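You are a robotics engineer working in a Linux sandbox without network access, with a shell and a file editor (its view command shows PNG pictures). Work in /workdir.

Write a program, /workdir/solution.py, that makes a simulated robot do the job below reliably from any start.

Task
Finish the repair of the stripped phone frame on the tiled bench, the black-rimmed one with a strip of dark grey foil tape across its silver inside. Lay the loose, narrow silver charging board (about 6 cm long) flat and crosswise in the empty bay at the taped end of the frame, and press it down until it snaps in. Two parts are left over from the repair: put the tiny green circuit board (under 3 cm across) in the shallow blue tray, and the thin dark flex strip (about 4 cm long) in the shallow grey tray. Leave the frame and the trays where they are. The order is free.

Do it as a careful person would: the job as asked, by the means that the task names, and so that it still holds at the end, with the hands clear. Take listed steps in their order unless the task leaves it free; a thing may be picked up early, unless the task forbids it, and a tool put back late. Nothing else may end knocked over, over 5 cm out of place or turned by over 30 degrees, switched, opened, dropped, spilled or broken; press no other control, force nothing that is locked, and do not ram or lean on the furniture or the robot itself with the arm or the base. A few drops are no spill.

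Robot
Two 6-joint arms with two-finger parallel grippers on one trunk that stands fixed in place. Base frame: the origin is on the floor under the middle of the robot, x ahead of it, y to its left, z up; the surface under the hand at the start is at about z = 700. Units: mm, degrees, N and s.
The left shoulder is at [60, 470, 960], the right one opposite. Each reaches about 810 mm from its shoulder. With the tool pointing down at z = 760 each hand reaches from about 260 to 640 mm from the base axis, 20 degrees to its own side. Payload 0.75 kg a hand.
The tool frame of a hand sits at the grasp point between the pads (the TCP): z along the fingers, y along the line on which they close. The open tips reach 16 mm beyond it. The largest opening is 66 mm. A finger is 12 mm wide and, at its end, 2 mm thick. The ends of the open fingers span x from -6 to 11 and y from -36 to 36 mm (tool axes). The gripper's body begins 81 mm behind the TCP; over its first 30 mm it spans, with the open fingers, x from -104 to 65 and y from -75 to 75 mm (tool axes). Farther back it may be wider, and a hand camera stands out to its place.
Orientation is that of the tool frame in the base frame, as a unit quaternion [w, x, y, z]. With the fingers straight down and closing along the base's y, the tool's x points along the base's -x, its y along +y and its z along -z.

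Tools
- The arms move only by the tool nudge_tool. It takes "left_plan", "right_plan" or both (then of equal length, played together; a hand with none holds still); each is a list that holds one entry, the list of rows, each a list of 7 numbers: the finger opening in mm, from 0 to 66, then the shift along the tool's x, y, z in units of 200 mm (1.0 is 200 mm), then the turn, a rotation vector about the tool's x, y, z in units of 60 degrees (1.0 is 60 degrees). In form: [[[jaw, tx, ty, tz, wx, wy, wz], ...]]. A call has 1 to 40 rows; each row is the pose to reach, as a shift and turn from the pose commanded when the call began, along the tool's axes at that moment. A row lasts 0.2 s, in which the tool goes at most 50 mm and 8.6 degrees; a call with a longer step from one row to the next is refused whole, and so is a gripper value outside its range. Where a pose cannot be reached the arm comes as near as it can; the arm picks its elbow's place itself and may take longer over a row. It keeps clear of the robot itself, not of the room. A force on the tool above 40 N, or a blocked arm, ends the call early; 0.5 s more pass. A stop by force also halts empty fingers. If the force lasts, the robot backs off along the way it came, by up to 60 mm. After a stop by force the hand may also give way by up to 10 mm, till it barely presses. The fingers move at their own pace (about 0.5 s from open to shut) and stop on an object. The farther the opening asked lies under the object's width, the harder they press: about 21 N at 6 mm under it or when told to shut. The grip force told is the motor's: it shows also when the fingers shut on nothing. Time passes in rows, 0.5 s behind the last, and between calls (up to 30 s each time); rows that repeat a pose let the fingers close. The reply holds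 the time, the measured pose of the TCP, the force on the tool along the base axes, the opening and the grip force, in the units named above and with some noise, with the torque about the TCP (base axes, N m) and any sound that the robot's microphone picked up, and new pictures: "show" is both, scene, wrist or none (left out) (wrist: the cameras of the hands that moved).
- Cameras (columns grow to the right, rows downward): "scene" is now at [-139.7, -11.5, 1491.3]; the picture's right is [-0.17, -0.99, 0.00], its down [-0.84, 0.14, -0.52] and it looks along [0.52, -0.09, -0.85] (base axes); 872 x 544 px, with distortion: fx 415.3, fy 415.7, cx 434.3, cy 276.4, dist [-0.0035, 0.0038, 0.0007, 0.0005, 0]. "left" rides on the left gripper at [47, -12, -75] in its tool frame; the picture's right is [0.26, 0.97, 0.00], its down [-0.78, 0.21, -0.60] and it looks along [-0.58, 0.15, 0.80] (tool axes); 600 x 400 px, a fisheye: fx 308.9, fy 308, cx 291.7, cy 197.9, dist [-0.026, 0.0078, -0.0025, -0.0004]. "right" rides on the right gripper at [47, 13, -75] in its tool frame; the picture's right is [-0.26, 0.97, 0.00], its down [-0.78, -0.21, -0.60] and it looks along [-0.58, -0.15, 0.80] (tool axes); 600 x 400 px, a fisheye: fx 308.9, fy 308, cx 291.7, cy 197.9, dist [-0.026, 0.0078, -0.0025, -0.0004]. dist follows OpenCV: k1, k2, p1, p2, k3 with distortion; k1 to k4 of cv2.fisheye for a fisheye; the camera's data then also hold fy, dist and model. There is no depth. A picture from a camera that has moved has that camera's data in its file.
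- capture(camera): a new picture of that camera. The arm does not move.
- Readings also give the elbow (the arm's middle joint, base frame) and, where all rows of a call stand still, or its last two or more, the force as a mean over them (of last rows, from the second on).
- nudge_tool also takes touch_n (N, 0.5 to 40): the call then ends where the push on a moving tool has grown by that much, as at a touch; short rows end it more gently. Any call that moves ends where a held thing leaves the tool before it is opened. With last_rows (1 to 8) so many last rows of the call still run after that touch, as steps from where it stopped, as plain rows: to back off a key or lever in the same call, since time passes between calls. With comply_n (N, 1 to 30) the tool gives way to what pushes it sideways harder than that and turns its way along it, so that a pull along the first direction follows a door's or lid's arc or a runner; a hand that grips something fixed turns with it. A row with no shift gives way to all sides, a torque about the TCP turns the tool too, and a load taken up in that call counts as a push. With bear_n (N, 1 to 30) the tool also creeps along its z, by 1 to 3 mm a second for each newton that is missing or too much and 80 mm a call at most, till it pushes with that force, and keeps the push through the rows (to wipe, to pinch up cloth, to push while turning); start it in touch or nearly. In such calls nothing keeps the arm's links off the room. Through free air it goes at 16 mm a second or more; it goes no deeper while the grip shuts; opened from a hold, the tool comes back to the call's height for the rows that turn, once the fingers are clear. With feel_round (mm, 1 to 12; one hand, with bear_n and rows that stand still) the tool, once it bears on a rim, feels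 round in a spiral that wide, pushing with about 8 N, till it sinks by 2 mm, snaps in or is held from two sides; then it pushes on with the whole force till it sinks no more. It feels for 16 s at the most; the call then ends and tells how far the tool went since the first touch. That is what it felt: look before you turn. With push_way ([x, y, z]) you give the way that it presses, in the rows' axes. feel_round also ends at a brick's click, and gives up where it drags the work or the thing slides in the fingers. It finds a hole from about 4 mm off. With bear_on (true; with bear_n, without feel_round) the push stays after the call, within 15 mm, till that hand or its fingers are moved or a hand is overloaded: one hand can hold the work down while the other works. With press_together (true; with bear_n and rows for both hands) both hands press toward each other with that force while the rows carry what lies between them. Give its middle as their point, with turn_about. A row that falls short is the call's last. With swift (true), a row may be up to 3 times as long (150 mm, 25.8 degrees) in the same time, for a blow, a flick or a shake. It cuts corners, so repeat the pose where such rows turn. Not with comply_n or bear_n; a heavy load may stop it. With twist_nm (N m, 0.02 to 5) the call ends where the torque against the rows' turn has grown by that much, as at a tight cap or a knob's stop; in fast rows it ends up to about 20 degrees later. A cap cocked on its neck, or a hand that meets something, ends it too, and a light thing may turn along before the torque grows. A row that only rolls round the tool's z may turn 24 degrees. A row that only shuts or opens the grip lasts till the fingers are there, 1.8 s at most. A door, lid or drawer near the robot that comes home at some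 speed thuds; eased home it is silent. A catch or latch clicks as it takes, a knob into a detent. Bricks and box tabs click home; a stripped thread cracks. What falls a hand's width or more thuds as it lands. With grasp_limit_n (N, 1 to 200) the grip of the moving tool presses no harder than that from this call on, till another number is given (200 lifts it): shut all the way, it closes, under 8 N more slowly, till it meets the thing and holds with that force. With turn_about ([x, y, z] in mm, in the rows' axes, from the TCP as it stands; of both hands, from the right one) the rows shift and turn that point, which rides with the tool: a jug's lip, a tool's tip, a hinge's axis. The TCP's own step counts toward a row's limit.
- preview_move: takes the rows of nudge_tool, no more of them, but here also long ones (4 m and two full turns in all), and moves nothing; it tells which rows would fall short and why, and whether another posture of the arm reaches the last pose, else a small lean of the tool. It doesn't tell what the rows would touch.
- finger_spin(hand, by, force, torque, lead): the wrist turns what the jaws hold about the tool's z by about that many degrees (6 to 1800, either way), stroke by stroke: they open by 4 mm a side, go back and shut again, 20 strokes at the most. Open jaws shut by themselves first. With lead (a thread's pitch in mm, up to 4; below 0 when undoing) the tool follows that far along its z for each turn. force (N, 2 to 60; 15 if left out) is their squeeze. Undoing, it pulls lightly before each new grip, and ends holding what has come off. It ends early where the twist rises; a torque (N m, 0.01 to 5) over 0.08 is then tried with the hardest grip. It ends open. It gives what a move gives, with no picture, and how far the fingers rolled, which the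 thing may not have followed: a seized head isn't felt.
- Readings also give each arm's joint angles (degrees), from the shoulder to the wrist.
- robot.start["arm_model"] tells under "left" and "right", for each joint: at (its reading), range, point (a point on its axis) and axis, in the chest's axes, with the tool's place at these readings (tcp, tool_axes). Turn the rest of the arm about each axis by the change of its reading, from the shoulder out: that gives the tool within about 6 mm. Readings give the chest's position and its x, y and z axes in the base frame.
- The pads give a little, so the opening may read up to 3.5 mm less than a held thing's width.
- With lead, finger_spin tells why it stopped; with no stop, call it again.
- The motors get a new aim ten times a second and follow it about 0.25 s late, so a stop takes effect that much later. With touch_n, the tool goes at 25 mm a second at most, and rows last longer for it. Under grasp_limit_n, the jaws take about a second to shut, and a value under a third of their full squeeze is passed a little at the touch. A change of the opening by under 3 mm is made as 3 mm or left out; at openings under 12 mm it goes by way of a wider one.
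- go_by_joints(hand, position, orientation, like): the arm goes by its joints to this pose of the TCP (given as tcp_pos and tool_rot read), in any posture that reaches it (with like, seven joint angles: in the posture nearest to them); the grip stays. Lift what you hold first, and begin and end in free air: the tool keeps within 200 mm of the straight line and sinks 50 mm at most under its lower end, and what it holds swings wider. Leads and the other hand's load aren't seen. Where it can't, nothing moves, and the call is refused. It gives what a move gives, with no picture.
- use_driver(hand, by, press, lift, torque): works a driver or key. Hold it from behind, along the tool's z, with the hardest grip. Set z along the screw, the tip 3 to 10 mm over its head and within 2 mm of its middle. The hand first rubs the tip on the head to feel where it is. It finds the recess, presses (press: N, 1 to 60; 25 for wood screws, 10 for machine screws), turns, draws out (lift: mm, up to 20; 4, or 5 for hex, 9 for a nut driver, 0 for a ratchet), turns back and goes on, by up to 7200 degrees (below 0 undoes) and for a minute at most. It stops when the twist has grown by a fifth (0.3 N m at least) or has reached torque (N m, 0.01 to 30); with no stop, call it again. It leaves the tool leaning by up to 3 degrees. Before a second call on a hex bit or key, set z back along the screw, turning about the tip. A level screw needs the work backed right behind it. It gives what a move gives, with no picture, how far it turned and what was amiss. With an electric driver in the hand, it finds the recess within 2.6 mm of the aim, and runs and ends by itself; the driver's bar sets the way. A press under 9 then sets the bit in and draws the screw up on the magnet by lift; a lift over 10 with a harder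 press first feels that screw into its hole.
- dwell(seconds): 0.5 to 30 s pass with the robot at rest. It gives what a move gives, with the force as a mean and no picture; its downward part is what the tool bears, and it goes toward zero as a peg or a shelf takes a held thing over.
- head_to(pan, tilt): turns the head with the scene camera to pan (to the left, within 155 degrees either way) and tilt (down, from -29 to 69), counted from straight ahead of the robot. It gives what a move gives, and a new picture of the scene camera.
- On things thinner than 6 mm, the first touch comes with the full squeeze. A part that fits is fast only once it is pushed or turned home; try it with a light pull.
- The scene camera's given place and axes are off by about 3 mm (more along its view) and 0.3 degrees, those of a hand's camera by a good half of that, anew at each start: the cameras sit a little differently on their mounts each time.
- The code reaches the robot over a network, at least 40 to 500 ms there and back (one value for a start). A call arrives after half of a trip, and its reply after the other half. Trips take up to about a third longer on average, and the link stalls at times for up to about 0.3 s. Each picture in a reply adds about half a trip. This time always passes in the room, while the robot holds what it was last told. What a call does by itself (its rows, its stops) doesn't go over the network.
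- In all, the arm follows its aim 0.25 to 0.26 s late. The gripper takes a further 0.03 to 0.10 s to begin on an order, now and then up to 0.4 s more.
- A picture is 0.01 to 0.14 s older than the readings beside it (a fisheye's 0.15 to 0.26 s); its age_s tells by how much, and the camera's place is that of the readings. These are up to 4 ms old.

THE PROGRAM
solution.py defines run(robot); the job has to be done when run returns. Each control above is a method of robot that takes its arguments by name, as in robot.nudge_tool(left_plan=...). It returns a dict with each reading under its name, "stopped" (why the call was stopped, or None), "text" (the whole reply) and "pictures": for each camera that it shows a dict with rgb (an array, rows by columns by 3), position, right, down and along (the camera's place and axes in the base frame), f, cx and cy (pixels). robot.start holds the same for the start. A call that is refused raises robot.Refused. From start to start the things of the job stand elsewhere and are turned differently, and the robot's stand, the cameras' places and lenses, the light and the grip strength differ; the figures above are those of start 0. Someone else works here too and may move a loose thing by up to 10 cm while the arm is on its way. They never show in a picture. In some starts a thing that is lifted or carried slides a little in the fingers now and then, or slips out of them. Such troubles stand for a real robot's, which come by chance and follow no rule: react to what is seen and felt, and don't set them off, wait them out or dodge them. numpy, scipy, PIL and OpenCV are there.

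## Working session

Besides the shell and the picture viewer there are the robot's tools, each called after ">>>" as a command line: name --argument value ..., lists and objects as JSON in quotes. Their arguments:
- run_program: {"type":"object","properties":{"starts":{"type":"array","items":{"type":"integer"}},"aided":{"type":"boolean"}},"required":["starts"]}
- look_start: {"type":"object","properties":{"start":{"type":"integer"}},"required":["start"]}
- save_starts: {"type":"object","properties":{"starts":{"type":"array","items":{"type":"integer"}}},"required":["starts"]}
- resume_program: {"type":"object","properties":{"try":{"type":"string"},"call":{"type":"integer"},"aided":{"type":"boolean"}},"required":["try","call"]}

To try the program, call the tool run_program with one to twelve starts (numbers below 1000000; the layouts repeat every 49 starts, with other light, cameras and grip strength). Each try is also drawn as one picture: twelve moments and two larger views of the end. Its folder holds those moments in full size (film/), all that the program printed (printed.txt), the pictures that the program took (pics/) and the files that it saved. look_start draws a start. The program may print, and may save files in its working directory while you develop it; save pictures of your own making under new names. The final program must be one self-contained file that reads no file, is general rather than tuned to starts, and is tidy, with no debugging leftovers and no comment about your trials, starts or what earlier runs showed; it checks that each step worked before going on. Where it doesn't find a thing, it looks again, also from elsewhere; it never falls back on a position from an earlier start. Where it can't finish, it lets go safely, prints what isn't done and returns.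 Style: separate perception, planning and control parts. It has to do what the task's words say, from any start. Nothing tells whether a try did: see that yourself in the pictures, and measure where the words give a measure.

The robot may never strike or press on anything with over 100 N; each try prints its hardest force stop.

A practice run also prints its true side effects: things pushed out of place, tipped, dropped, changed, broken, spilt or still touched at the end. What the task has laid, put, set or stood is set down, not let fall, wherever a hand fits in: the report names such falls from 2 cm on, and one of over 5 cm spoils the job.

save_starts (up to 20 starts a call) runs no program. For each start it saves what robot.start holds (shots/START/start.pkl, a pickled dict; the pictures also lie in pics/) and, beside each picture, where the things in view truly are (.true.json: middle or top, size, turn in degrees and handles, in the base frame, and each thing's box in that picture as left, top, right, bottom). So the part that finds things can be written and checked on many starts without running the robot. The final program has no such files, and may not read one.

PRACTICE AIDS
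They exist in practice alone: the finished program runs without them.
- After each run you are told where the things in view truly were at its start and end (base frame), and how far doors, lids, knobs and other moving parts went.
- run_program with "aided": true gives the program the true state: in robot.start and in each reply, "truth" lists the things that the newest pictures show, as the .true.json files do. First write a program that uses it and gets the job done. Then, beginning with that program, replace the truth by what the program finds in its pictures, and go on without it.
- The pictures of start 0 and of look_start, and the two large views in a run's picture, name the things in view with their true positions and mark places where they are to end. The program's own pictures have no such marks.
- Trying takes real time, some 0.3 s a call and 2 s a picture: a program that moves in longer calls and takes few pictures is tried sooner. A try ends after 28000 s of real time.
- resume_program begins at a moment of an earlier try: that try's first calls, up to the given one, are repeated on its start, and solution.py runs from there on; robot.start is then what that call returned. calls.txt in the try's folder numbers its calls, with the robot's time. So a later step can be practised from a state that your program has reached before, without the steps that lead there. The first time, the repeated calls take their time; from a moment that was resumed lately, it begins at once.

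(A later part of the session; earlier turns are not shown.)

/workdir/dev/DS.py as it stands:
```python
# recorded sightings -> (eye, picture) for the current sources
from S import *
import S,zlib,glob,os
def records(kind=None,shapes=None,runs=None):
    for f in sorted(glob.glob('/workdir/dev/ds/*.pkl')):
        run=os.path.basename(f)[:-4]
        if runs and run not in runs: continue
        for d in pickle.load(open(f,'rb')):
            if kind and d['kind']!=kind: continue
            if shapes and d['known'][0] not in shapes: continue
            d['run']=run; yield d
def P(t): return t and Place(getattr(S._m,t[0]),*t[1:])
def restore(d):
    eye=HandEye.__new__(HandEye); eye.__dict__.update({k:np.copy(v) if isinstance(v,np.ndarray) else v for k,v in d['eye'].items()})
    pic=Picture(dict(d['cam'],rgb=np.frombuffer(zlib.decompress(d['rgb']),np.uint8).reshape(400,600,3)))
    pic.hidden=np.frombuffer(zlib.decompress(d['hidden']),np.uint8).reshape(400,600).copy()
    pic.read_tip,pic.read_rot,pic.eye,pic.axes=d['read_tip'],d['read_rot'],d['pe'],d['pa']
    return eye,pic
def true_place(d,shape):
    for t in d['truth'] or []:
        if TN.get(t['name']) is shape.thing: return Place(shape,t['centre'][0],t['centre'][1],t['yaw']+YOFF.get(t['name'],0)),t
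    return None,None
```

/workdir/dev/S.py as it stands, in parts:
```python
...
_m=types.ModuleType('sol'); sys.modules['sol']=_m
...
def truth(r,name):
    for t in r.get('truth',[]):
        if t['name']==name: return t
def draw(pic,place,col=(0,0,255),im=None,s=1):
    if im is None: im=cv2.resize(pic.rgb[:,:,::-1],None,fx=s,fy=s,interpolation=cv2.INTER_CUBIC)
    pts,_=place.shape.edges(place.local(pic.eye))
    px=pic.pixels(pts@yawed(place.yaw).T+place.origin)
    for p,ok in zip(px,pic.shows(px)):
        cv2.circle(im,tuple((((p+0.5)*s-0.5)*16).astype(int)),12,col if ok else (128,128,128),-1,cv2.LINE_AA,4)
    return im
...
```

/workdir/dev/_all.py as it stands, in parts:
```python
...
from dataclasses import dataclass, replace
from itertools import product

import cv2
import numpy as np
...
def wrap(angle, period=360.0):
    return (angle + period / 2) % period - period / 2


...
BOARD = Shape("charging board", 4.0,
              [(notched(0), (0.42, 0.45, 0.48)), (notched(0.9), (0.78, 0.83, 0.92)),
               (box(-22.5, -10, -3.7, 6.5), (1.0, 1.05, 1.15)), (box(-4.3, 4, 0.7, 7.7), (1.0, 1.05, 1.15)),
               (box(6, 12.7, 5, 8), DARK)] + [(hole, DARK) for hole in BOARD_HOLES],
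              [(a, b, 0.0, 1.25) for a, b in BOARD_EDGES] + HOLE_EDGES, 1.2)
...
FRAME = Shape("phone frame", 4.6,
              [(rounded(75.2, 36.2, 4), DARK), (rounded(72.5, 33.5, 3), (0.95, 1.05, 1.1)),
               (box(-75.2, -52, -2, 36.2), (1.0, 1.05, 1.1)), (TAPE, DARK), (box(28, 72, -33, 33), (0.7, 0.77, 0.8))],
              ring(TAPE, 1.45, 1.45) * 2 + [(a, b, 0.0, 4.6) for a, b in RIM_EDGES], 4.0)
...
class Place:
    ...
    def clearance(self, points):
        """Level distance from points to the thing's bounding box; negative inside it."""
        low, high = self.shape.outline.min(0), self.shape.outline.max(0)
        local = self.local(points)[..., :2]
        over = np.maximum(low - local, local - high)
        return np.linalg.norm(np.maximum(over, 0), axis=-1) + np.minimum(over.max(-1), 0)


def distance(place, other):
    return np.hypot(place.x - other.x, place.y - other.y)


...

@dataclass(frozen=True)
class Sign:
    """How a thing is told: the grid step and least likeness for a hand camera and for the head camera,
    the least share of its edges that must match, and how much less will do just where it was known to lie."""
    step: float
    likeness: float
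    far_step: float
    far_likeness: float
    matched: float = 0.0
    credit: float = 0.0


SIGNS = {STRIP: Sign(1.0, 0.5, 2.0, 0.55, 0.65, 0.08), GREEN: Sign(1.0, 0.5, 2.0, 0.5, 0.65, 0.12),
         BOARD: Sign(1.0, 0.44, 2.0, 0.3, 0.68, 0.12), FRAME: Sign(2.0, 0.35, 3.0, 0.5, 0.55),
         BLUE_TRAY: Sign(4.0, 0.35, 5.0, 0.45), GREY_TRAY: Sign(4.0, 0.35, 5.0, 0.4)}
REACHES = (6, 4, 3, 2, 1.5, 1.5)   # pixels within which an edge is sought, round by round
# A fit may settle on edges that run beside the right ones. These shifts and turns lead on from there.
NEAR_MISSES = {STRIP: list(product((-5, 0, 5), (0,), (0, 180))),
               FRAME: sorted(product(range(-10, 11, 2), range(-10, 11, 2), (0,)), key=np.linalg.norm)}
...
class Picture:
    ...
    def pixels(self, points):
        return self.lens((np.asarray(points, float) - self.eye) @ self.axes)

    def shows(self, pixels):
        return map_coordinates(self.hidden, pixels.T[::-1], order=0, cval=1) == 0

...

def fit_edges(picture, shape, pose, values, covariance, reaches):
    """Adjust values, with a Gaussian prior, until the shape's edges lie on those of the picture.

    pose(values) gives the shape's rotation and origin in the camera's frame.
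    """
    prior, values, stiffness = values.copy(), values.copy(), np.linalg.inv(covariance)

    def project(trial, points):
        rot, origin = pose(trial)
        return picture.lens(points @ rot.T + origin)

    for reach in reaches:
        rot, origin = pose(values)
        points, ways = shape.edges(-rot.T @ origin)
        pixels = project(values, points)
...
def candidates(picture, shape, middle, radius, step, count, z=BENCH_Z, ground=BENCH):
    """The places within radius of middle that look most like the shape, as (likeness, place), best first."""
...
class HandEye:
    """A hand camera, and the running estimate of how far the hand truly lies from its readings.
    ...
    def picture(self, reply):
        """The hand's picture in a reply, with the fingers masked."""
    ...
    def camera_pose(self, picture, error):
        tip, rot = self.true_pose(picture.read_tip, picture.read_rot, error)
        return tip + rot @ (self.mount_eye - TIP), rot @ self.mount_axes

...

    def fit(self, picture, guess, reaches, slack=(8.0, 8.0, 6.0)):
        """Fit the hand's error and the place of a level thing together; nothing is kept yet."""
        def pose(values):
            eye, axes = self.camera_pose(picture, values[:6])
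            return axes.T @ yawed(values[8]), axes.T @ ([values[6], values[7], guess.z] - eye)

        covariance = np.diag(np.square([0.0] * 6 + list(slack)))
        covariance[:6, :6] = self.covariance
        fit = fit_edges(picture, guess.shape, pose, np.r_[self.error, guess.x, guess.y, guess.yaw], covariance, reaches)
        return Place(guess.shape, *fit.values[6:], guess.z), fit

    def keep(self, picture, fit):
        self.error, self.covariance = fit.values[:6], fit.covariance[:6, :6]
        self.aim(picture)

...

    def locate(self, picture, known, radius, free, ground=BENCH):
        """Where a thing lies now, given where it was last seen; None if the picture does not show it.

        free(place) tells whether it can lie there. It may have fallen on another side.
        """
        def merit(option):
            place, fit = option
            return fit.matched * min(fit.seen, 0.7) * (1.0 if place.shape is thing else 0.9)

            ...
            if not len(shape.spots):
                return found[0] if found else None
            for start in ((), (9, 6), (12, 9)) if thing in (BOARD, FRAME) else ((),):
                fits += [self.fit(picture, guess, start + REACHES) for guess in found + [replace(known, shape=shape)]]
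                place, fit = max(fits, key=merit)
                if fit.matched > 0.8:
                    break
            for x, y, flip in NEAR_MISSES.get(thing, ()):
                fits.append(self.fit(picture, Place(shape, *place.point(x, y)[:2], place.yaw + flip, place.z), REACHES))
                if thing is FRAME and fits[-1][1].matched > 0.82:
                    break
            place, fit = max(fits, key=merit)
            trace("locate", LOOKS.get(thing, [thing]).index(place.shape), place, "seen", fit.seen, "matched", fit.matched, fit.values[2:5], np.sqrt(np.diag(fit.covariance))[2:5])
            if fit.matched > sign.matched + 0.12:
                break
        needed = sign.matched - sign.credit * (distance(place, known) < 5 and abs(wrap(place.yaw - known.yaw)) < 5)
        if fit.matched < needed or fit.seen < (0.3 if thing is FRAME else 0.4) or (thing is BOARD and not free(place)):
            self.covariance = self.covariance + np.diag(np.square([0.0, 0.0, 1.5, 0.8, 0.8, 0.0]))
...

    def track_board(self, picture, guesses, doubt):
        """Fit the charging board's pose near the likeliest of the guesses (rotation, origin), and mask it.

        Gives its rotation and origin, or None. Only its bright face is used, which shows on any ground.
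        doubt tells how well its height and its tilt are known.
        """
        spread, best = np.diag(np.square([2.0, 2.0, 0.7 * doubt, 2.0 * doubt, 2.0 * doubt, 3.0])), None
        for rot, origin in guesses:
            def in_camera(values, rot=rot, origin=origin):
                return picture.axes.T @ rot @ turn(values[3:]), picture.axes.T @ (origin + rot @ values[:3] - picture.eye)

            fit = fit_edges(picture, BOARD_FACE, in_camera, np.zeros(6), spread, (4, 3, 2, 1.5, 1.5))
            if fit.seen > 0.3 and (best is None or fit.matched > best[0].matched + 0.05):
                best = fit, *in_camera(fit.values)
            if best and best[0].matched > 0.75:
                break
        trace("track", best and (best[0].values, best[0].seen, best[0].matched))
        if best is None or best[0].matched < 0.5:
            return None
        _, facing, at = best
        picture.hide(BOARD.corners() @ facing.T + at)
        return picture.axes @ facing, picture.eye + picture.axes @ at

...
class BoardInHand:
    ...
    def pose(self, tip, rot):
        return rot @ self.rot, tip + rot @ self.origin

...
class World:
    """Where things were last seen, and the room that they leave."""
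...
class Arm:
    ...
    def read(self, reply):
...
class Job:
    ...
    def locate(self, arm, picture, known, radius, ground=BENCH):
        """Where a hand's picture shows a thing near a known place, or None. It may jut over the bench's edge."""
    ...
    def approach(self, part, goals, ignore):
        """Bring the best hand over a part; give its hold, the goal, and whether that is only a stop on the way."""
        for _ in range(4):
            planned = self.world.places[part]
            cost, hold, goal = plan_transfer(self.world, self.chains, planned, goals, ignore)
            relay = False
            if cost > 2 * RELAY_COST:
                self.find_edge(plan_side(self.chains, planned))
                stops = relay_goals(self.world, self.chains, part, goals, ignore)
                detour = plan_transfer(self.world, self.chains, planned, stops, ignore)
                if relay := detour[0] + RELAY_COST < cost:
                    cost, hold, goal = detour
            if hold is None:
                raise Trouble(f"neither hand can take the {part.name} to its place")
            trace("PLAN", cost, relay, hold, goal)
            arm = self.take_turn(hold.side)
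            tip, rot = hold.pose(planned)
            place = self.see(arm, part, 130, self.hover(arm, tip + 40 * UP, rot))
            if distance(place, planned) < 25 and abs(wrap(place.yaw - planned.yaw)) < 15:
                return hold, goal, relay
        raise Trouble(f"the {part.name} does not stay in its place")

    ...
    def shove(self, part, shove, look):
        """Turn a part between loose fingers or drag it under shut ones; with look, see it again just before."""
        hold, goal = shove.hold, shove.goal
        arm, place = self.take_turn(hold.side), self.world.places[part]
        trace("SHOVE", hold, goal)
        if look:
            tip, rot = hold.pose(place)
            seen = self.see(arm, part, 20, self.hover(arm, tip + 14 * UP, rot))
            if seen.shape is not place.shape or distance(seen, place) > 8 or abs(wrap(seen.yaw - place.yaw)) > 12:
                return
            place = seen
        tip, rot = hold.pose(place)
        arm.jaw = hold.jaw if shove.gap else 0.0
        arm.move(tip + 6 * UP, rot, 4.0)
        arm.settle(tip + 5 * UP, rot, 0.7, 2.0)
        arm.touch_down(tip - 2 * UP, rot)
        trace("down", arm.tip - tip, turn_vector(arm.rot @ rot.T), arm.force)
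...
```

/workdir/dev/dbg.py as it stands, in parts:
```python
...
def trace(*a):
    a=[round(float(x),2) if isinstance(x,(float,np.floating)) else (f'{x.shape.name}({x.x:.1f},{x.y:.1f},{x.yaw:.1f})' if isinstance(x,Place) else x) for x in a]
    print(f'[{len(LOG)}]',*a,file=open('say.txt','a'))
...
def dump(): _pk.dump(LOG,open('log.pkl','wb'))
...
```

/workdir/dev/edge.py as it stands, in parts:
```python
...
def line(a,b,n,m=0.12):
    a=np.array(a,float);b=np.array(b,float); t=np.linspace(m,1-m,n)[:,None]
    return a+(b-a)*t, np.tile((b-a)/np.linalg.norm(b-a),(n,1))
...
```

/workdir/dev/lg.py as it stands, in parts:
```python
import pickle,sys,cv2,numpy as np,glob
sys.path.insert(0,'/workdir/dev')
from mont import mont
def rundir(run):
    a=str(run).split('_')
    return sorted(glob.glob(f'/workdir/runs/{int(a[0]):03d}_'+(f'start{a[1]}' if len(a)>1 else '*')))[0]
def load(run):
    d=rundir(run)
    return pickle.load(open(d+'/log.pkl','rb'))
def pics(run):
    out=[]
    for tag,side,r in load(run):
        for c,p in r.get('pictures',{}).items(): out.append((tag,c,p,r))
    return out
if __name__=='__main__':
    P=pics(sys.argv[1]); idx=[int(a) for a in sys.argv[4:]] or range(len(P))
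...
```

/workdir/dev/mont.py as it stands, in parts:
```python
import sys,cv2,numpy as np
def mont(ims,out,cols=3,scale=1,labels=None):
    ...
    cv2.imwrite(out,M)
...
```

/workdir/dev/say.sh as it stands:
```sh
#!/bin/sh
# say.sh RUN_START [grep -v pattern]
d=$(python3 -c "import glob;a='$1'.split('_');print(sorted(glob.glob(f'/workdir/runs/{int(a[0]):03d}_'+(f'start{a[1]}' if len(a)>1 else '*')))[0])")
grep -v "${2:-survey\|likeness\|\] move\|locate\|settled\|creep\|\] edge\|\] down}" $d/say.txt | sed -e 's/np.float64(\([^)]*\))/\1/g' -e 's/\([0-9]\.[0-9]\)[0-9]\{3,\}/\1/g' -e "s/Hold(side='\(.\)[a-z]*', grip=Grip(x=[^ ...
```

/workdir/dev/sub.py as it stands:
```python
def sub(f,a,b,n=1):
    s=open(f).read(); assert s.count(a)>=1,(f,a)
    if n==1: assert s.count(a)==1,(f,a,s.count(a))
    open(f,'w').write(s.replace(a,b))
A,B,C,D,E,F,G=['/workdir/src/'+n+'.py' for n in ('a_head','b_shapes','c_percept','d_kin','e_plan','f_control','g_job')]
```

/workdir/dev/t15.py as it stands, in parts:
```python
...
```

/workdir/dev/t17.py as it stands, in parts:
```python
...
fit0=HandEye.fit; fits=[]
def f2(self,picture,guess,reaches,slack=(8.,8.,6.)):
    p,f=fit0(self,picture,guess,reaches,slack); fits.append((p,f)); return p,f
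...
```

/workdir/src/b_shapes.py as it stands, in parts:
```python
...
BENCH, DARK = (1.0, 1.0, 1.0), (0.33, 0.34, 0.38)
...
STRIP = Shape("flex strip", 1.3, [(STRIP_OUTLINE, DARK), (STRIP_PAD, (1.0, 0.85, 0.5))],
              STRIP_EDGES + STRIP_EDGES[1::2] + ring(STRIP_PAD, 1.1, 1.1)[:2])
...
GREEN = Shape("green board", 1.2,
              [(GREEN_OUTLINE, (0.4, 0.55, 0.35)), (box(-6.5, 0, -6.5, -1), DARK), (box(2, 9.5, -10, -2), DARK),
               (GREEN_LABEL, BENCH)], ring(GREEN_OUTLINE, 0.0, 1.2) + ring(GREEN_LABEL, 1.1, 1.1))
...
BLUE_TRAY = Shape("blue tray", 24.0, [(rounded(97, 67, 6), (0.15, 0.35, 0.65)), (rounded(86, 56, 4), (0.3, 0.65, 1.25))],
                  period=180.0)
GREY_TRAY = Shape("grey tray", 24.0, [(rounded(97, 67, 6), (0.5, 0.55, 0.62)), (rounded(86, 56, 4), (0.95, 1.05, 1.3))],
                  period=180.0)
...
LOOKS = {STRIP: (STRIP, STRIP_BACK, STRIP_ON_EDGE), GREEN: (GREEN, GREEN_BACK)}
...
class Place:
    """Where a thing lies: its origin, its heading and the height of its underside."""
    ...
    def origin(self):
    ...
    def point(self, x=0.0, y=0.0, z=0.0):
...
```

```bash
cd /workdir/dev; python3 - <<'E'
from sub import *
sub(C,'''def fit_edges(picture, shape, pose, values, covariance, reaches):
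    """Adjust values, with a Gaussian prior, until the shape's edges lie on those of the picture.

    pose(values) gives the shape's rotation and origin in the camera's frame.
    """
    prior, values, stiffness = values.copy(), values.copy(), np.linalg.inv(covariance)
''','''def fit_edges(picture, shape, pose, prior, covariance, reaches, start=None):
    """Adjust values, from start or from their Gaussian prior, until the shape's edges lie on those of the picture.

    pose(values) gives the shape's rotation and origin in the camera's frame.
    """
    values, stiffness = np.array(prior if start is None else start), np.linalg.inv(covariance)
''')
sub(C,'''    def fit(self, picture, guess, reaches, slack=(8.0, 8.0, 6.0)):
        """Fit the hand's error and the place of a level thing together; nothing is kept yet."""''','''    def fit(self, picture, guess, reaches, earlier=None):
        """Fit the hand's error, from where an earlier fit left it, and the place of a level thing; nothing is kept yet."""''')
sub(C,'''        covariance = np.diag(np.square([0.0] * 6 + list(slack)))
        covariance[:6, :6] = self.covariance
        fit = fit_edges(picture, guess.shape, pose, np.r_[self.error, guess.x, guess.y, guess.yaw], covariance, reaches)
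''','''        covariance, prior = np.diag(np.square([0.0] * 6 + [8.0, 8.0, 6.0])), np.r_[self.error, guess.x, guess.y, guess.yaw]
        covariance[:6, :6] = self.covariance
        fit = fit_edges(picture, guess.shape, pose, prior, covariance, reaches, earlier and np.r_[earlier.values[:6], prior[6:]])
''')
sub(C,'''place.yaw + flip, place.z), REACHES))
''','''place.yaw + flip, place.z), REACHES, fit))
''')
E
sed -i 's/def f2(self,picture,guess,reaches,slack=(8.,8.,6.)):/def f2(self,picture,guess,reaches,slack=None):/' t17.py t15.py
OMP_NUM_THREADS=1 python3 t17.py 41_14 | grep "r 110"; cat ds/b.log | tail -3; ls ds
```

```text
41_14 24 r 110 h103 74 seen 0.45 m 0.86 next 0.64 diff None  2.3s
41_14 101 r 110 h98 54 seen 0.47 m 0.86 next 0.62 diff None  1.6s
41_14 147 r 110 h97 130 seen 0.45 m 0.76 next 0.62 diff None  2.6s
41_14 196 r 110 h96 34 seen 0.46 m 0.85 next 0.58 diff None  1.4s
38_2 101 342 343 done
Not done: putting the charging board in the phone frame (an end of the charging board stands too high).
38_9 163 510 511 done
38_2.pkl
38_9.pkl
40_12.pkl
40_17.pkl
40_2.pkl
41_0.pkl
41_1.pkl
41_12.pkl
41_14.pkl
41_17.pkl
41_19.pkl
41_2.pkl
41_3.pkl
41_4.pkl
41_6.pkl
a.log
b.log
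```

```bash
cd /workdir/dev; pkill -f mkds.py; rm ds/40_*.pkl; (for r in 38_15 38_16 38_17 38_18 38_49 37_5 37_7 37_8 37_10 37_11 37_13; do OMP_NUM_THREADS=1 timeout 500 python3 mkds.py $r; done > ds/b.log 2>&1 &) ; OMP_NUM_THREADS=1 python3 t17.py > /tmp/f.txt; wc -l /tmp/f.txt; awk '{print $10}' /tmp/f.txt | sort -n | uniq -c | tr '\n' ';'; awk '$10<0.76' /tmp/f.txt; grep -c LOST /tmp/f.txt
```

```text
128 /tmp/f.txt
      1 0.74;      1 0.76;      1 0.77;      1 0.78;      2 0.79;      3 0.80;      7 0.81;     11 0.82;      9 0.83;      7 0.84;     11 0.85;      8 0.86;     10 0.87;     14 0.88;      8 0.89;      5 0.90;      2 0.91;      7 0.92;      4 0.93;      5 0.94;      6 0.95;      4 0.96;      1 0.97;41_1 216 r 25 h97 127 seen 0.72 m 0.74 next 0.60 diff [0. 0. 0.]  2.5s
0
```

```bash
cd /workdir; dev/say.sh 41_14 | awk -F'[][]' '$2>=197 && $2<=335' | grep -v "pinch\|track"
```

```text
[197] grip 7.8 14.2 T(417.0,-32.0,731.0,y-71,t2)
[197] TROUBLE Lost('the phone frame is not where it was')
[200] grip 7.8 14.2 T(321.0,87.0,717.0,y1,t0)
[201] set down [ 1.87 2.36 -0.37] [ 7.37 11.61 3.87] T(322.0,89.0,702.0,y1,t0)
[208] found phone frame(353.7,-48.7,195.8) ['err(-0.3,2.3,-5)', 'err(-0.3,2.3,-5)']
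[262] found charging board(326.2,103.8,-0.2) ['err(4.2,13.8,-1)', 'err(4.2,13.8,-1)']
[262] inspect [-149.29 -46.72 -1.5 ] 73.07
[262] PLAN 10.77 False r g90.0 w8.2, flip=0.0, lean=30) charging board(414.1,-25.6,286.8)
[267] TROUBLE Lost('the charging board is not where it was')
[275] found charging board(326.5,103.6,-0.1) ['err(4.5,13.6,-1)', 'err(4.5,13.6,-1)']
[275] inspect [-149. -46.55 -1.5 ] 73.1
[275] PLAN 10.77 False r g90.0 w8.2, flip=0.0, lean=30) charging board(414.1,-25.6,286.8)
[280] TROUBLE Lost('the charging board is not where it was')
[303] found charging board(327.0,104.8,-0.6) ['err(5.0,14.8,-2)', 'err(5.0,14.8,-2)']
[303] inspect [-154.09 -36.47 -1.5 ] 67.64
[303] PLAN 10.85 False r g90.0 w8.2, flip=0.0, lean=30) charging board(418.0,-24.7,291.8)
[308] TROUBLE Lost('the charging board is not where it was')
[314] saw flex strip(275.5,-136.6,168.6) err(-0.5,3.4,-5)
[314] SHOVE r g-0.5 w5.8, flip=180.0, lean=0.0) flex strip(275.5,-137.3,180.0)
[316] saw flex strip(274.1,-137.0,168.4) err(-1.9,3.0,-6)
[322] shoved flex strip(275.5,-137.3,180.0) err(-0.5,4.7,-5)
[323] saw flex strip(273.8,-138.8,179.5) err(-2.2,3.2,-6)
[323] SHOVE r g-179.4 w0.0, flip=0, lean=-12) flex strip(242.5,-138.8,179.5)
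[326] saw flex strip(275.4,-137.4,179.3) err(-0.6,4.6,-6)
[328] STOPPED stopped in row 9 (right hand): the force on the tool passed its limit at 40 N (the readings are from after the stop); the commanded pose is now the measured
[329] TROUBLE Trouble('the right arm was stopped: stopped in row 9 (right hand): the force on the tool passed its limit at 40 N (the readings are from after the stop); th
[333] found flex strip(276.4,-138.7,181.9) ['err(0.4,1.3,8)', 'err(0.4,2.3,-5)']
[335] saw flex strip(275.0,-136.2,181.5) err(-1.0,4.8,-6)
[335] SHOVE r g-181.4 w0.0, flip=0, lean=-12) flex strip(242.5,-146.2,181.5)
```

```bash
cd /workdir/dev; python3 - <<'E'
from sub import *
sub(C,"FRAME: Sign(2.0, 0.35, 3.0, 0.5, 0.55)","FRAME: Sign(2.0, 0.35, 3.0, 0.5, 0.68)")
E
cat > t19.py <<'E'
# sightings of parts: t19.py SHAPE [lost] [runs]; prints fits, draws the lost ones
from DS import *
import time
fit0=HandEye.fit; fits=[]
def f2(self,picture,guess,reaches,slack=None):
    p,f=fit0(self,picture,guess,reaches,slack); fits.append((p,f)); return p,f
HandEye.fit=f2
shape=sys.argv[1]; only=sys.argv[2]=='lost'; ims=[]; labels=[]
W=World()
for d in records('locate',[n for n in dir(S._m) if n.startswith(shape)],sys.argv[3:]):
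    if only and d['got']: continue
    eye,pic=restore(d); known=P(d['known']); got=P(d['got']); fits.clear()
    T,t=true_place(d,known.shape)
    if T is None or distance(T,known)>d['radius']+15: continue
    fr=true_place(d,FRAME)[0]
    if fr and fr.clearance(T.origin)<0: continue
    if abs(t['foot_top_z'][0]-known.z)>1.5: continue
    q=eye.locate(pic,known,d['radius'],lambda p:True,d['ground'])
    b,f=max(fits,key=lambda o:o[1].matched*min(o[1].seen,.7))
    print(d['run'],d['call'],'r',d['radius'],'h%.0f'%(pic.eye[2]-700),len(fits),'seen %.2f m %.2f'%(f.seen,f.matched),'err',np.r_[b.x-T.x,b.y-T.y,wrap(b.yaw-T.yaw)].round(0),'was' if got else 'WASLOST','' if q else 'LOST',flush=True)
    if not q:
        pic.eye,pic.axes=eye.camera_pose(pic,f.values[:6])
        im=draw(pic,b,s=2); c=np.clip(pic.pixels(T.origin)*2,(200,150),(1000,650)).astype(int)
        ims.append(im[c[1]-150:c[1]+150,c[0]-200:c[0]+200]); labels.append(f"{d['run']} {d['call']}")
if ims: mont(ims[:16],'/tmp/a.png',4,1.0,labels[:16])
E
OMP_NUM_THREADS=1 python3 t19.py BOARD lost
```

```text
41_14 212 r 130 h180 9 seen 1.00 m 0.62 err [ 4. 12. -0.] WASLOST LOST
41_14 218 r 130 h182 6 seen 1.00 m 0.57 err [ 3. 12. -0.] WASLOST LOST
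41_14 227 r 130 h182 12 seen 1.00 m 0.62 err [ 8. 17. -1.] WASLOST LOST
41_14 247 r 130 h137 12 seen 1.00 m 0.61 err [ 4. 10. -0.] WASLOST LOST
41_14 266 r 130 h102 3 seen 1.00 m 0.20 err [ 1. 12.  1.] WASLOST LOST
41_14 279 r 130 h102 3 seen 1.00 m 0.21 err [ 1. 11.  2.] WASLOST LOST
41_14 284 r 130 h182 15 seen 1.00 m 0.68 err [ 6. 20. -1.] WASLOST LOST
41_14 290 r 130 h182 15 seen 1.00 m 0.65 err [ 7. 20. -1.] WASLOST LOST
41_14 307 r 130 h102 3 seen 1.00 m 0.22 err [ 4. 15.  3.] WASLOST LOST
```

View /tmp/a.png

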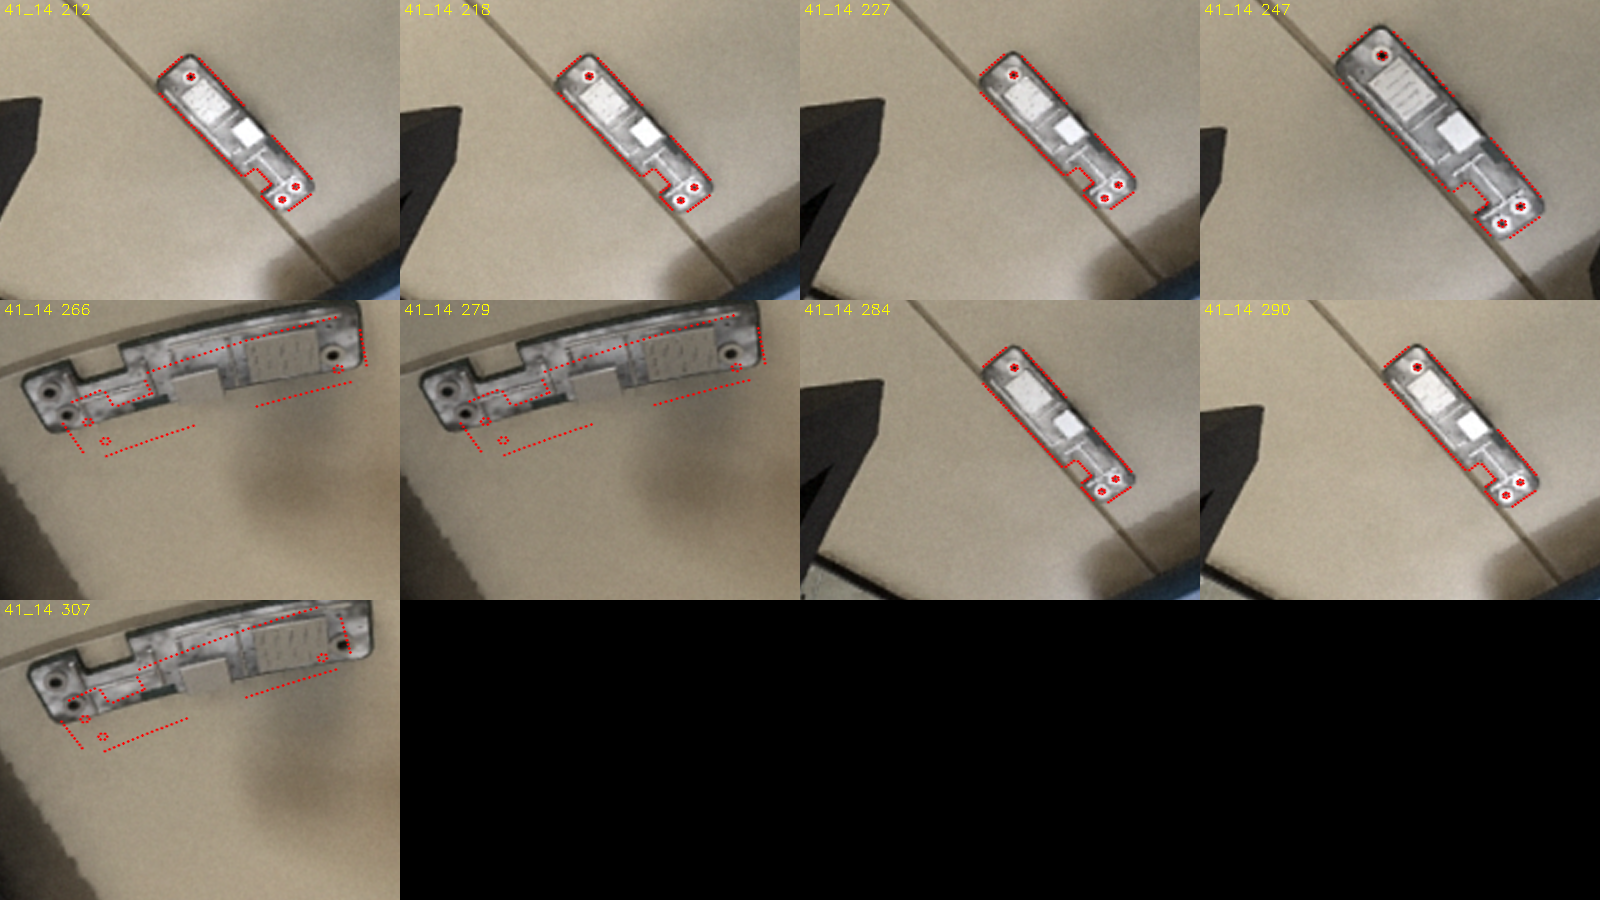

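```bash
cd /workdir/dev; cat > t20.py <<'E'
# all BOARD sightings: every candidate with likeness, matched, and whether it is the true one
from DS import *
shape=getattr(S._m,sys.argv[1]); out=[]
for d in records('locate',[n for n in dir(S._m) if n.startswith(sys.argv[1])],sys.argv[2:]):
    eye,pic=restore(d); known=P(d['known']); got=P(d['got'])
    T,t=true_place(d,known.shape); fr=true_place(d,FRAME)[0]
    if T and fr and fr.clearance(T.origin)<0: T=None
    if T and t['tilt']>45: continue
    for a,p in candidates(pic,shape,known.origin,d['radius'],1.0,4,known.z,d['ground']):
        if a<0.25: continue
        q,f=max((eye.fit(pic,p,s+REACHES) for s in ((),(9,6))),key=lambda o:o[1].matched)
        right=bool(T) and distance(T,q)<25 and abs(wrap(q.yaw-T.yaw))<12
        onfr=bool(fr) and fr.clearance(q.origin)<2
        out.append((d['run'],d['call'],d['radius'],pic.eye[2]-700,a,f.seen,f.matched,right,onfr,distance(T,q) if T else 999))
pickle.dump(out,open(f'/tmp/{sys.argv[1]}.pk','wb'))
E
OMP_NUM_THREADS=1 python3 t20.py BOARD; cat > t21.py <<'E'
import pickle,sys,numpy as np,cv2
o=pickle.load(open(f'/tmp/{sys.argv[1]}.pk','rb'))
im=np.full((800,800,3),255,np.uint8)
for v in np.arange(0,1.01,.1):
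    cv2.line(im,(int(v*800),0),(int(v*800),800),(220,220,220)); cv2.line(im,(0,int(v*800)),(800,int(v*800)),(220,220,220))
    cv2.putText(im,'%.1f'%v,(int(v*800),790),0,.4,(0,0,0)); cv2.putText(im,'%.1f'%v,(0,800-int(v*800)),0,.4,(0,0,0))
best={}
for r in o:
    if r[7] and r[6]>best.get(r[:2],(0,)*7)[6]: best[r[:2]]=r
for r in o:
    if r[5]<0.4: continue
    if r[7] and best.get(r[:2]) is not r: col=(0,200,200)
    else: col=(0,160,0) if r[7] else (200,200,200) if r[8] else (255,0,0) if r[9]<25 else (0,0,255)
    cv2.circle(im,(int(r[4]*800),800-int(r[6]*800)),3,col,-1)
cv2.imwrite('/tmp/a.png',im)
E
python3 t21.py BOARD
```

```text
(no output)
```

View /tmp/a.png

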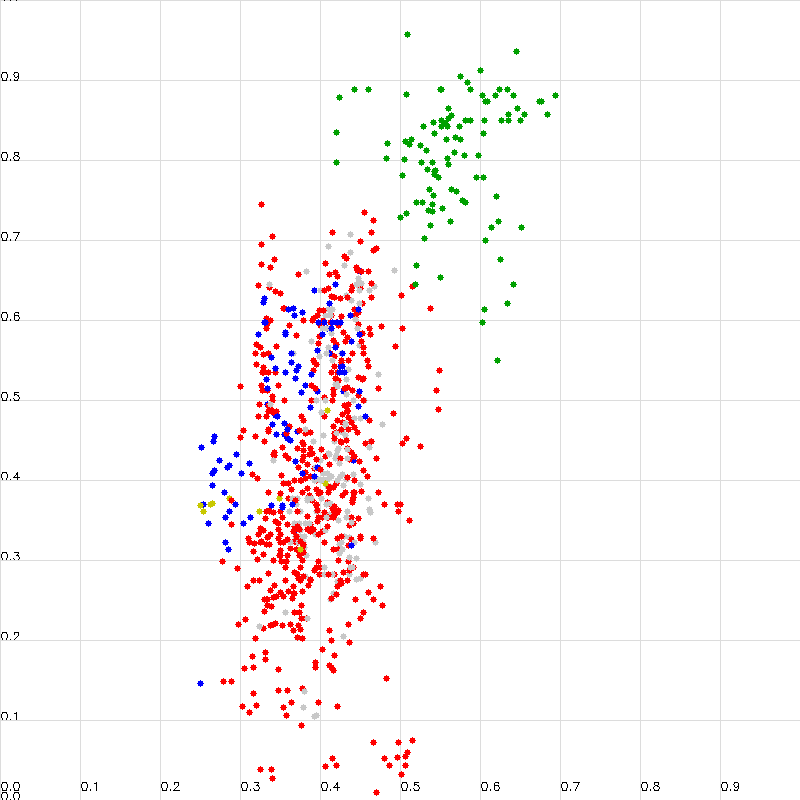

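```bash
cd /workdir/dev; cat ds/b.log; (OMP_NUM_THREADS=1 python3 t20.py STRIP &  OMP_NUM_THREADS=1 python3 t20.py GREEN; wait); python3 t21.py STRIP; cp /tmp/a.png /tmp/b.png; python3 t21.py GREEN; python3 -c "
import cv2,numpy as np
cv2.imwrite('/tmp/a.png',np.hstack([cv2.imread('/tmp/b.png'),cv2.imread('/tmp/a.png')]))"
```

```text
38_15 30 248 249 done
38_16 27 261 262 done
Not done: putting the green board in the blue tray (the green board is nowhere to be seen).
38_17 128 512 513 done
38_18 73 380 381 done
38_49 31 271 272 done
None
37_5 13 126 127 done
```

View /tmp/a.png

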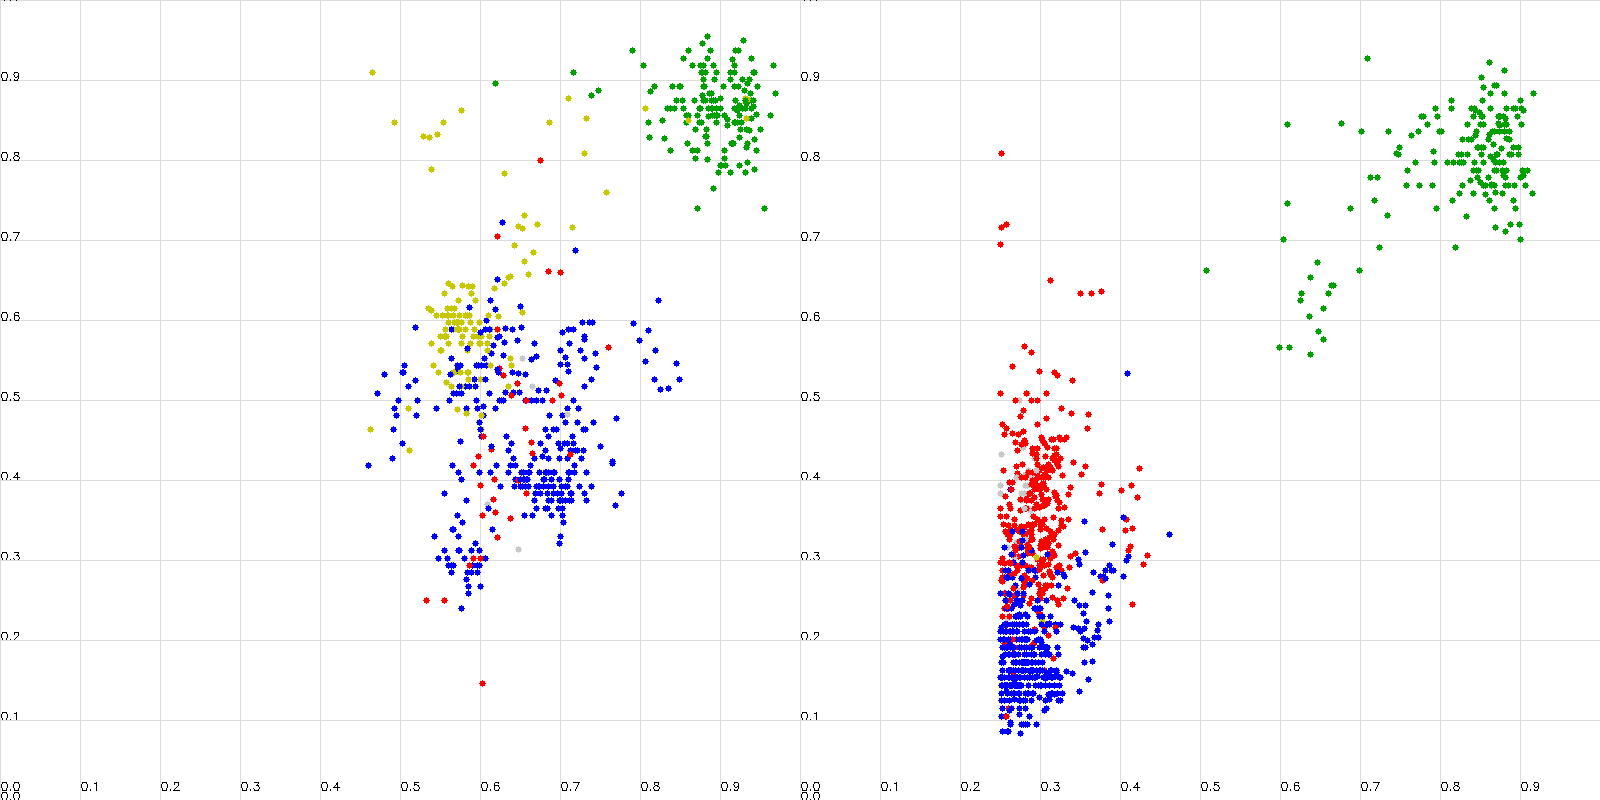

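```bash
cd /workdir/dev; python3 - <<'E'
from sub import *
s=open(C).read()
a=s.index('@dataclass(frozen=True)\nclass Sign'); b=s.index('REACHES = ')
s=s[:a]+'''@dataclass(frozen=True)
class Sign:
    """How a thing is told: the grid step and least likeness for a hand camera and for the head camera, the least
    share of its edges that must match, and the least sum of that and its likeness where it was not known to lie."""
    step: float
    likeness: float
    far_step: float
    far_likeness: float
    matched: float = 0.0
    evidence: float = 0.0


SIGNS = {STRIP: Sign(1.0, 0.5, 2.0, 0.55, 0.57, 1.48), GREEN: Sign(1.0, 0.45, 2.0, 0.5, 0.5, 1.13),
         BOARD: Sign(1.0, 0.38, 2.0, 0.3, 0.54, 1.2), FRAME: Sign(2.0, 0.35, 3.0, 0.5, 0.68),
         BLUE_TRAY: Sign(4.0, 0.35, 5.0, 0.45), GREY_TRAY: Sign(4.0, 0.35, 5.0, 0.4)}
'''+s[b:]
a=s.index('    def locate(self, picture, known'); b=s.index('    def track_board')
s=s[:a]+'''    def sightings(self, picture, known, found):
        """Fits of a thing from where it was known to lie and from the places (likeness, place) that look like it."""
        def sighting(guess, reaches, earlier=None):
            place, fit = self.fit(picture, guess, reaches, earlier)
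            likeness = max([likeness for likeness, other in found if is_near(place, other, 9, 15, 180)] + [SIGNS[thing].likeness])
            return Sighting(place, fit, likeness)

        thing, tried = known.shape.thing, []
        for wider in ((), (9, 6), (12, 9)) if thing in (BOARD, FRAME) else ((),):
            tried += [sighting(guess, wider + REACHES) for guess in [place for _, place in found] + [known]]
            best = max(tried, key=Sighting.merit)
            if best.fit.matched > 0.8:
                break
        for x, y, flip in NEAR_MISSES.get(thing, ()):
            guess = Place(known.shape, *best.place.point(x, y)[:2], best.place.yaw + flip, known.z)
            tried.append(sighting(guess, REACHES, best.fit))
            if thing is FRAME and tried[-1].fit.matched > 0.82:
                break
        return tried

    def locate(self, picture, known, radius, free, ground=BENCH):
        """Where a thing lies now, given where it was last seen; None if the picture does not show it.

        free(place) tells whether it can lie there. It may have fallen on another side.
        """
        thing, tried = known.shape.thing, []
        sign = SIGNS[thing]
        for shape in LOOKS.get(thing, [thing]):
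            found = candidates(picture, shape, known.origin, radius, sign.step, 4, known.z, ground)
            trace('likeness', shape.name, [(round(a, 2), round(p.x), round(p.y), round(p.yaw)) for a, p in found])
            found = [(likeness, place) for likeness, place in found if likeness > sign.likeness and free(place)]
            if not len(shape.spots):
                return found[0][1] if found else None
            tried += self.sightings(picture, replace(known, shape=shape), found)
            place, fit, likeness = max(tried, key=Sighting.merit)
            trace("locate", LOOKS.get(thing, [thing]).index(place.shape), place, "like", likeness, "seen", fit.seen, "matched", fit.matched, fit.values[2:5], np.sqrt(np.diag(fit.covariance))[2:5])
            if fit.matched > 0.77:
                break
        credible = is_near(place, known, 5, 5) or likeness + fit.matched > sign.evidence
        if credible and fit.matched > sign.matched and fit.seen > (0.3 if thing is FRAME else 0.4) and (thing is not BOARD or free(place)):
            self.keep(picture, fit)
            return place
        self.covariance = self.covariance + np.diag(np.square([0.0, 0.0, 1.5, 0.8, 0.8, 0.0]))
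        return None

'''+s[b:]
s=s.replace('''def fit_edges(''','''class Sighting(NamedTuple):
    place: Place
    fit: Fit
    likeness: float

    def merit(self):
        """How well it is borne out; a thing is likelier to lie the right way up."""
        shape = self.place.shape
        return self.fit.matched * min(self.fit.seen / 0.7, 1.0) * (1.0 if shape is shape.thing else 0.9) + 0.7 * self.likeness * (shape is not FRAME)


def fit_edges(''')
open(C,'w').write(s)
sub(A,'from itertools import product\n','from itertools import product\nfrom typing import NamedTuple\n')
open(B,'a').write('''
def is_near(place, other, reach, angle, period=360.0):
    return distance(place, other) < reach and abs(wrap(place.yaw - other.yaw, period)) < angle

''')
sub(G,"if distance(place, planned) < 25 and abs(wrap(place.yaw - planned.yaw)) < 15:","if is_near(place, planned, 25, 15):")
sub(G,"if seen.shape is not place.shape or distance(seen, place) > 8 or abs(wrap(seen.yaw - place.yaw)) > 12:","if seen.shape is not place.shape or not is_near(seen, place, 8, 12):")
E
tail -12 ../src/b_shapes.py
cat > t22.py <<'E'
# regression of locate on all recorded part sightings: prints only changes and failures
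from DS import *
import collections
last=[]
S._m.trace=lambda *a: last.append(a) if a[0]=='locate' else None
n=collections.Counter(); ims=[]; labels=[]
for d in records('locate',[x for x in dir(S._m) if x.startswith(tuple(sys.argv[1].split(',')))],sys.argv[2:]):
    eye,pic=restore(d); known=P(d['known']); got=P(d['got']); last.clear()
    T,t=true_place(d,known.shape); fr=true_place(d,FRAME)[0]
    q=eye.locate(pic,known,d['radius'],lambda p:not(fr and fr.clearance(p.origin)<2),d['ground'])
    there=bool(T) and distance(T,known)<d['radius']+10 and not(fr and fr.clearance(T.origin)<0) and abs(t['foot_top_z'][0]-known.z)<1.5 and pic.shows(pic.pixels(T.origin[None]))[0]
    def kind(p):
        if not p: return 'lost' if there else 'none'
        if not T or distance(T,p)>25: return 'FALSE'
        if (p.shape is p.shape.thing)!=(t['tilt']<45): return 'SIDE'
        return 'ok' if t['tilt']>45 or abs(wrap(p.yaw-T.yaw))<15 else 'FLIP'
    a,b=kind(got),kind(q); n[known.shape.thing.name,a,b]+=1
    if b not in('ok','none') or (a=='ok' and (not q or distance(q,got)>1.5)):
        l=last[-1]
        print(d['run'],d['call'],known.shape.name[:5],'r',d['radius'],'h%.0f'%(pic.eye[2]-700),a,'->',b,'v',l[1],'like %.2f seen %.2f m %.2f'%(l[4],l[6],l[8]),'d %.1f'%distance(l[2],T) if T else '', 'tilt',t and t['tilt'],flush=True)
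for k in sorted(n): print(k,n[k])
E
(OMP_NUM_THREADS=1 python3 t22.py BOARD,GREEN > /tmp/r1.txt 2>&1 &  OMP_NUM_THREADS=1 python3 t22.py STRIP > /tmp/r2.txt 2>&1; wait); cat /tmp/r1.txt /tmp/r2.txt
```

```text
        over = np.maximum(low - local, local - high)
        return np.linalg.norm(np.maximum(over, 0), axis=-1) + np.minimum(over.max(-1), 0)


def distance(place, other):
    return np.hypot(place.x - other.x, place.y - other.y)



def is_near(place, other, reach, angle, period=360.0):
    return distance(place, other) < reach and abs(wrap(place.yaw - other.yaw, period)) < angle
Still running in the background as job /tmp/bash_jobs.1000/910cbb7afce0 (pid 10606).
```

```bash
cd /workdir/dev; python3 - <<'E'
from S import *
L=load('41_14')
for i in range(322,331):
    n,kw,r=L[i]
    print(i,n,r['time'],'tcp',r['right_tcp_pos'],'F',r['right_force'],r.get('right_mean force'),'gap',r['right_finger_gap'],'J',r['right_joint angles'],(r['stopped'] or '')[:30], len(kw.get('right_plan',[[]])[0]))
print(np.array(L[328][1]['right_plan'][0])*[1,200,200,200,60,60,60])
print(L[328][2]['text'][:600])
E
cd ..; dev/say.sh 41_14 "survey\|likeness" | awk -F'[][]' '$2>=323 && $2<=330'; grep -n "hardest\|force" runs/041_start14/printed.txt | head
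```

```text
322 nudge_tool 1027.9 tcp [278.2, -137.3, 732.4] F [1.9, 0.8, -3.4] [2.29, 2.64, -3.52] gap 66.0 J [54.8, 34.1, 0.0, 110.1, 6.9, 34.6, 32.1]  1
323 nudge_tool 1031.4 tcp [278.9, -137.6, 737.2] F [-0.6, -0.3, -1.9] None gap 66.0 J [52.8, 33.3, 0.0, 110.9, 13.6, 34.6, 24.8]  7
324 nudge_tool 1034.2 tcp [279.5, -139.1, 734.5] F [1.1, 2.0, -1.3] None gap 66.0 J [50.0, 37.7, 0.0, 103.3, 17.4, 47.7, 37.2]  10
325 nudge_tool 1035.1 tcp [279.8, -139.0, 734.5] F [4.1, 4.8, -2.7] [3.77, 5.13, -2.41] gap 66.0 J [50.0, 37.7, 0.0, 103.3, 17.5, 47.6, 37.2]  1
326 nudge_tool 1038.2 tcp [281.2, -138.1, 726.0] F [-3.3, -3.6, -2.0] None gap 0.0 J [49.9, 39.4, 0.0, 102.3, 17.5, 47.5, 37.2]  8
327 nudge_tool 1040.7 tcp [280.6, -138.8, 719.7] F [0.2, 1.0, 0.0] None gap 0.0 J [49.9, 40.3, 0.0, 102.2, 17.8, 46.8, 36.5] stopped in row 9 (right hand): 10
328 go_by_joints 1041.7 tcp [280.7, -138.6, 719.5] F [-0.7, -1.2, 5.7] None gap 0.0 J [49.9, 40.3, 0.0, 102.2, 17.8, 46.8, 36.5]  0
329 nudge_tool 1044.5 tcp [281.1, -138.3, 739.7] F [4.0, 4.0, -3.2] None gap 0.0 J [49.9, 37.4, 0.0, 102.5, 17.1, 49.2, 37.5]  10
330 nudge_tool 1048.7 tcp [256.6, -168.2, 811.1] F [1.3, 3.2, -1.8] None gap 0.0 J [55.0, 17.9, 0.0, 118.3, 5.2, 42.9, -5.4]  17
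[323] locate 0 flex strip(273.8,-138.8,179.5) seen 1.0 matched 0.9 [-4.21 -2.78 -2.54] [0.66 1.7 0.92]
[323] saw flex strip(273.8,-138.8,179.5) err(-2.2,3.2,-6)
[323] SHOVE r g-179.4 w0.0, flip=0, lean=-12) flex strip(242.5,-138.8,179.5)
[324] move right [ 273.91 -137.48 716.53] miss [0.09 0.56 0.81]
[325] move right [ 272.48 -138.79 716.32] miss [-0.52 0.49 -0.57]
[326] locate 0 flex strip(275.4,-137.4,179.3) seen 1.0 matched 0.9 [-3.59 -2.53 -2.49] [0.56 1.65 1.05]
[326] saw flex strip(275.4,-137.4,179.3) err(-0.6,4.6,-6)
[327] move right [ 274.08 -137.44 708.32] miss [-0.49 0.06 -0.4 ]
[327] settled 0 [ 0.49 -0.06 -0.6 0.16 -0.21 -0.14]
[328] STOPPED stopped in row 9 (right hand): the force on the tool passed its limit at 40 N (the readings are from after the stop); the commanded pose is now the measured
[329] TROUBLE Trouble('the right arm was stopped: stopped in row 9 (right hand): the force on the tool passed its limit at 40 N (the readings are from after the stop); th
[330] move right [ 273.06 -137.92 721.43] miss [0.4 0.3 0.2]Traceback (most recent call last):
  File "<stdin>", line 6, in <module>
KeyError: 'right_plan'
```

```bash
cd /workdir/dev; python3 - <<'E'
from S import *
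L=load('41_14')
print(np.array(L[327][1]['right_plan'][0])*[1,200,200,200,60,60,60])
print(L[327][2]['text'][:700])
for i in (326,327,328): print(truth(L[i][2],'black flex strip'))
E
cat ../runs/041_start14/printed.txt; grep -l STOPPED ../runs/*/say.txt | while read f; do echo $f $(grep -c STOPPED $f); done
```

```text
[[ 0.    0.77 -3.09  6.75  0.74  0.75  0.09]
 [ 0.    0.34 -4.05 10.11  0.83  0.83  0.16]
 [ 0.   -0.42 -3.86 11.74  0.75  0.74  0.17]
 [ 0.   -1.18 -3.66 13.37  0.66  0.65  0.19]
 [ 0.   -1.94 -3.47 15.    0.58  0.56  0.2 ]
 [ 0.   -1.94 -3.47 15.    0.58  0.56  0.2 ]
 [ 0.   -1.94 -3.47 15.    0.58  0.56  0.2 ]
 [ 0.   -1.54 -2.33 10.79  0.36  0.22  0.05]
 [ 0.   -1.54 -2.33 10.79  0.36  0.22  0.05]
 [ 0.   -1.54 -2.33 10.79  0.36  0.22  0.05]]
time: 1040.7
left_tcp_pos: [384.8, 262.3, 1060.5]
left_tool_rot: [-0.056, -0.066, 0.994, -0.066]
left_force: [0.2, 0.5, 0.6]
left_moment: [0.01, 0.02, 0.01]
left_finger_gap: 66.0
left_finger_force: 0.0
left_joint angles: [27.5, 5.8, 0.0, 83.3, 9.9, 92.5, 35.4]
left_elbow: [139.1, 429.1, 1252.2]
right_tcp_pos: [280.6, -138.8, 719.7]
right_tool_rot: [-0.129, -0.001, 0.991, 0.021]
right_force: [0.2, 1.0, 0.0]
right_moment: [-0.03, -0.06, 0.12]
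right_finger_gap: 0.0
right_finger_force: 0.1
right_joint angles: [49.9, 40.3, 0.0, 102.2, 17.8, 46.8, 36.5]
right_elbow: [214.0, -286.9, 1150.1]
right joints allow a turn about the tool's z of: [130.0, -210.0]
chest position: [0.1, 0.0, 960.1]
chest axes
{'name': 'black flex strip', 'centre': [276.0, -142.0, 701.0], 'size': [41.0, 20.0, 1.0], 'yaw': -153.0, 'tilt': 0, 'foot_top_z': [700.0, 701.0]}
{'name': 'black flex strip', 'centre': [276.0, -141.0, 701.0], 'size': [41.0, 20.0, 1.0], 'yaw': -151.0, 'tilt': 0, 'foot_top_z': [700.0, 701.0]}
{'name': 'black flex strip', 'centre': [276.0, -141.0, 701.0], 'size': [41.0, 20.0, 1.0], 'yaw': -151.0, 'tilt': 0, 'foot_top_z': [700.0, 701.0]}
Not done: putting the charging board in the phone frame (the charging board is not where it was).
../runs/013_start15/say.txt 2
../runs/013_start3/say.txt 10
../runs/014_start15/say.txt 18
../runs/014_start52/say.txt 14
../runs/015_start52/say.txt 16
../runs/016_start52/say.txt 1
../runs/018_start6/say.txt 4
../runs/019_start6/say.txt 4
../runs/028_start0/say.txt 1
../runs/030_start0/say.txt 1
../runs/032_start7/say.txt 1
../runs/035_start0/say.txt 1
../runs/035_start7/say.txt 1
../runs/036_start0/say.txt 4
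../runs/038_start12/say.txt 2
../runs/038_start17/say.txt 1
../runs/041_start14/say.txt 1
../runs/041_start19/say.txt 1
```

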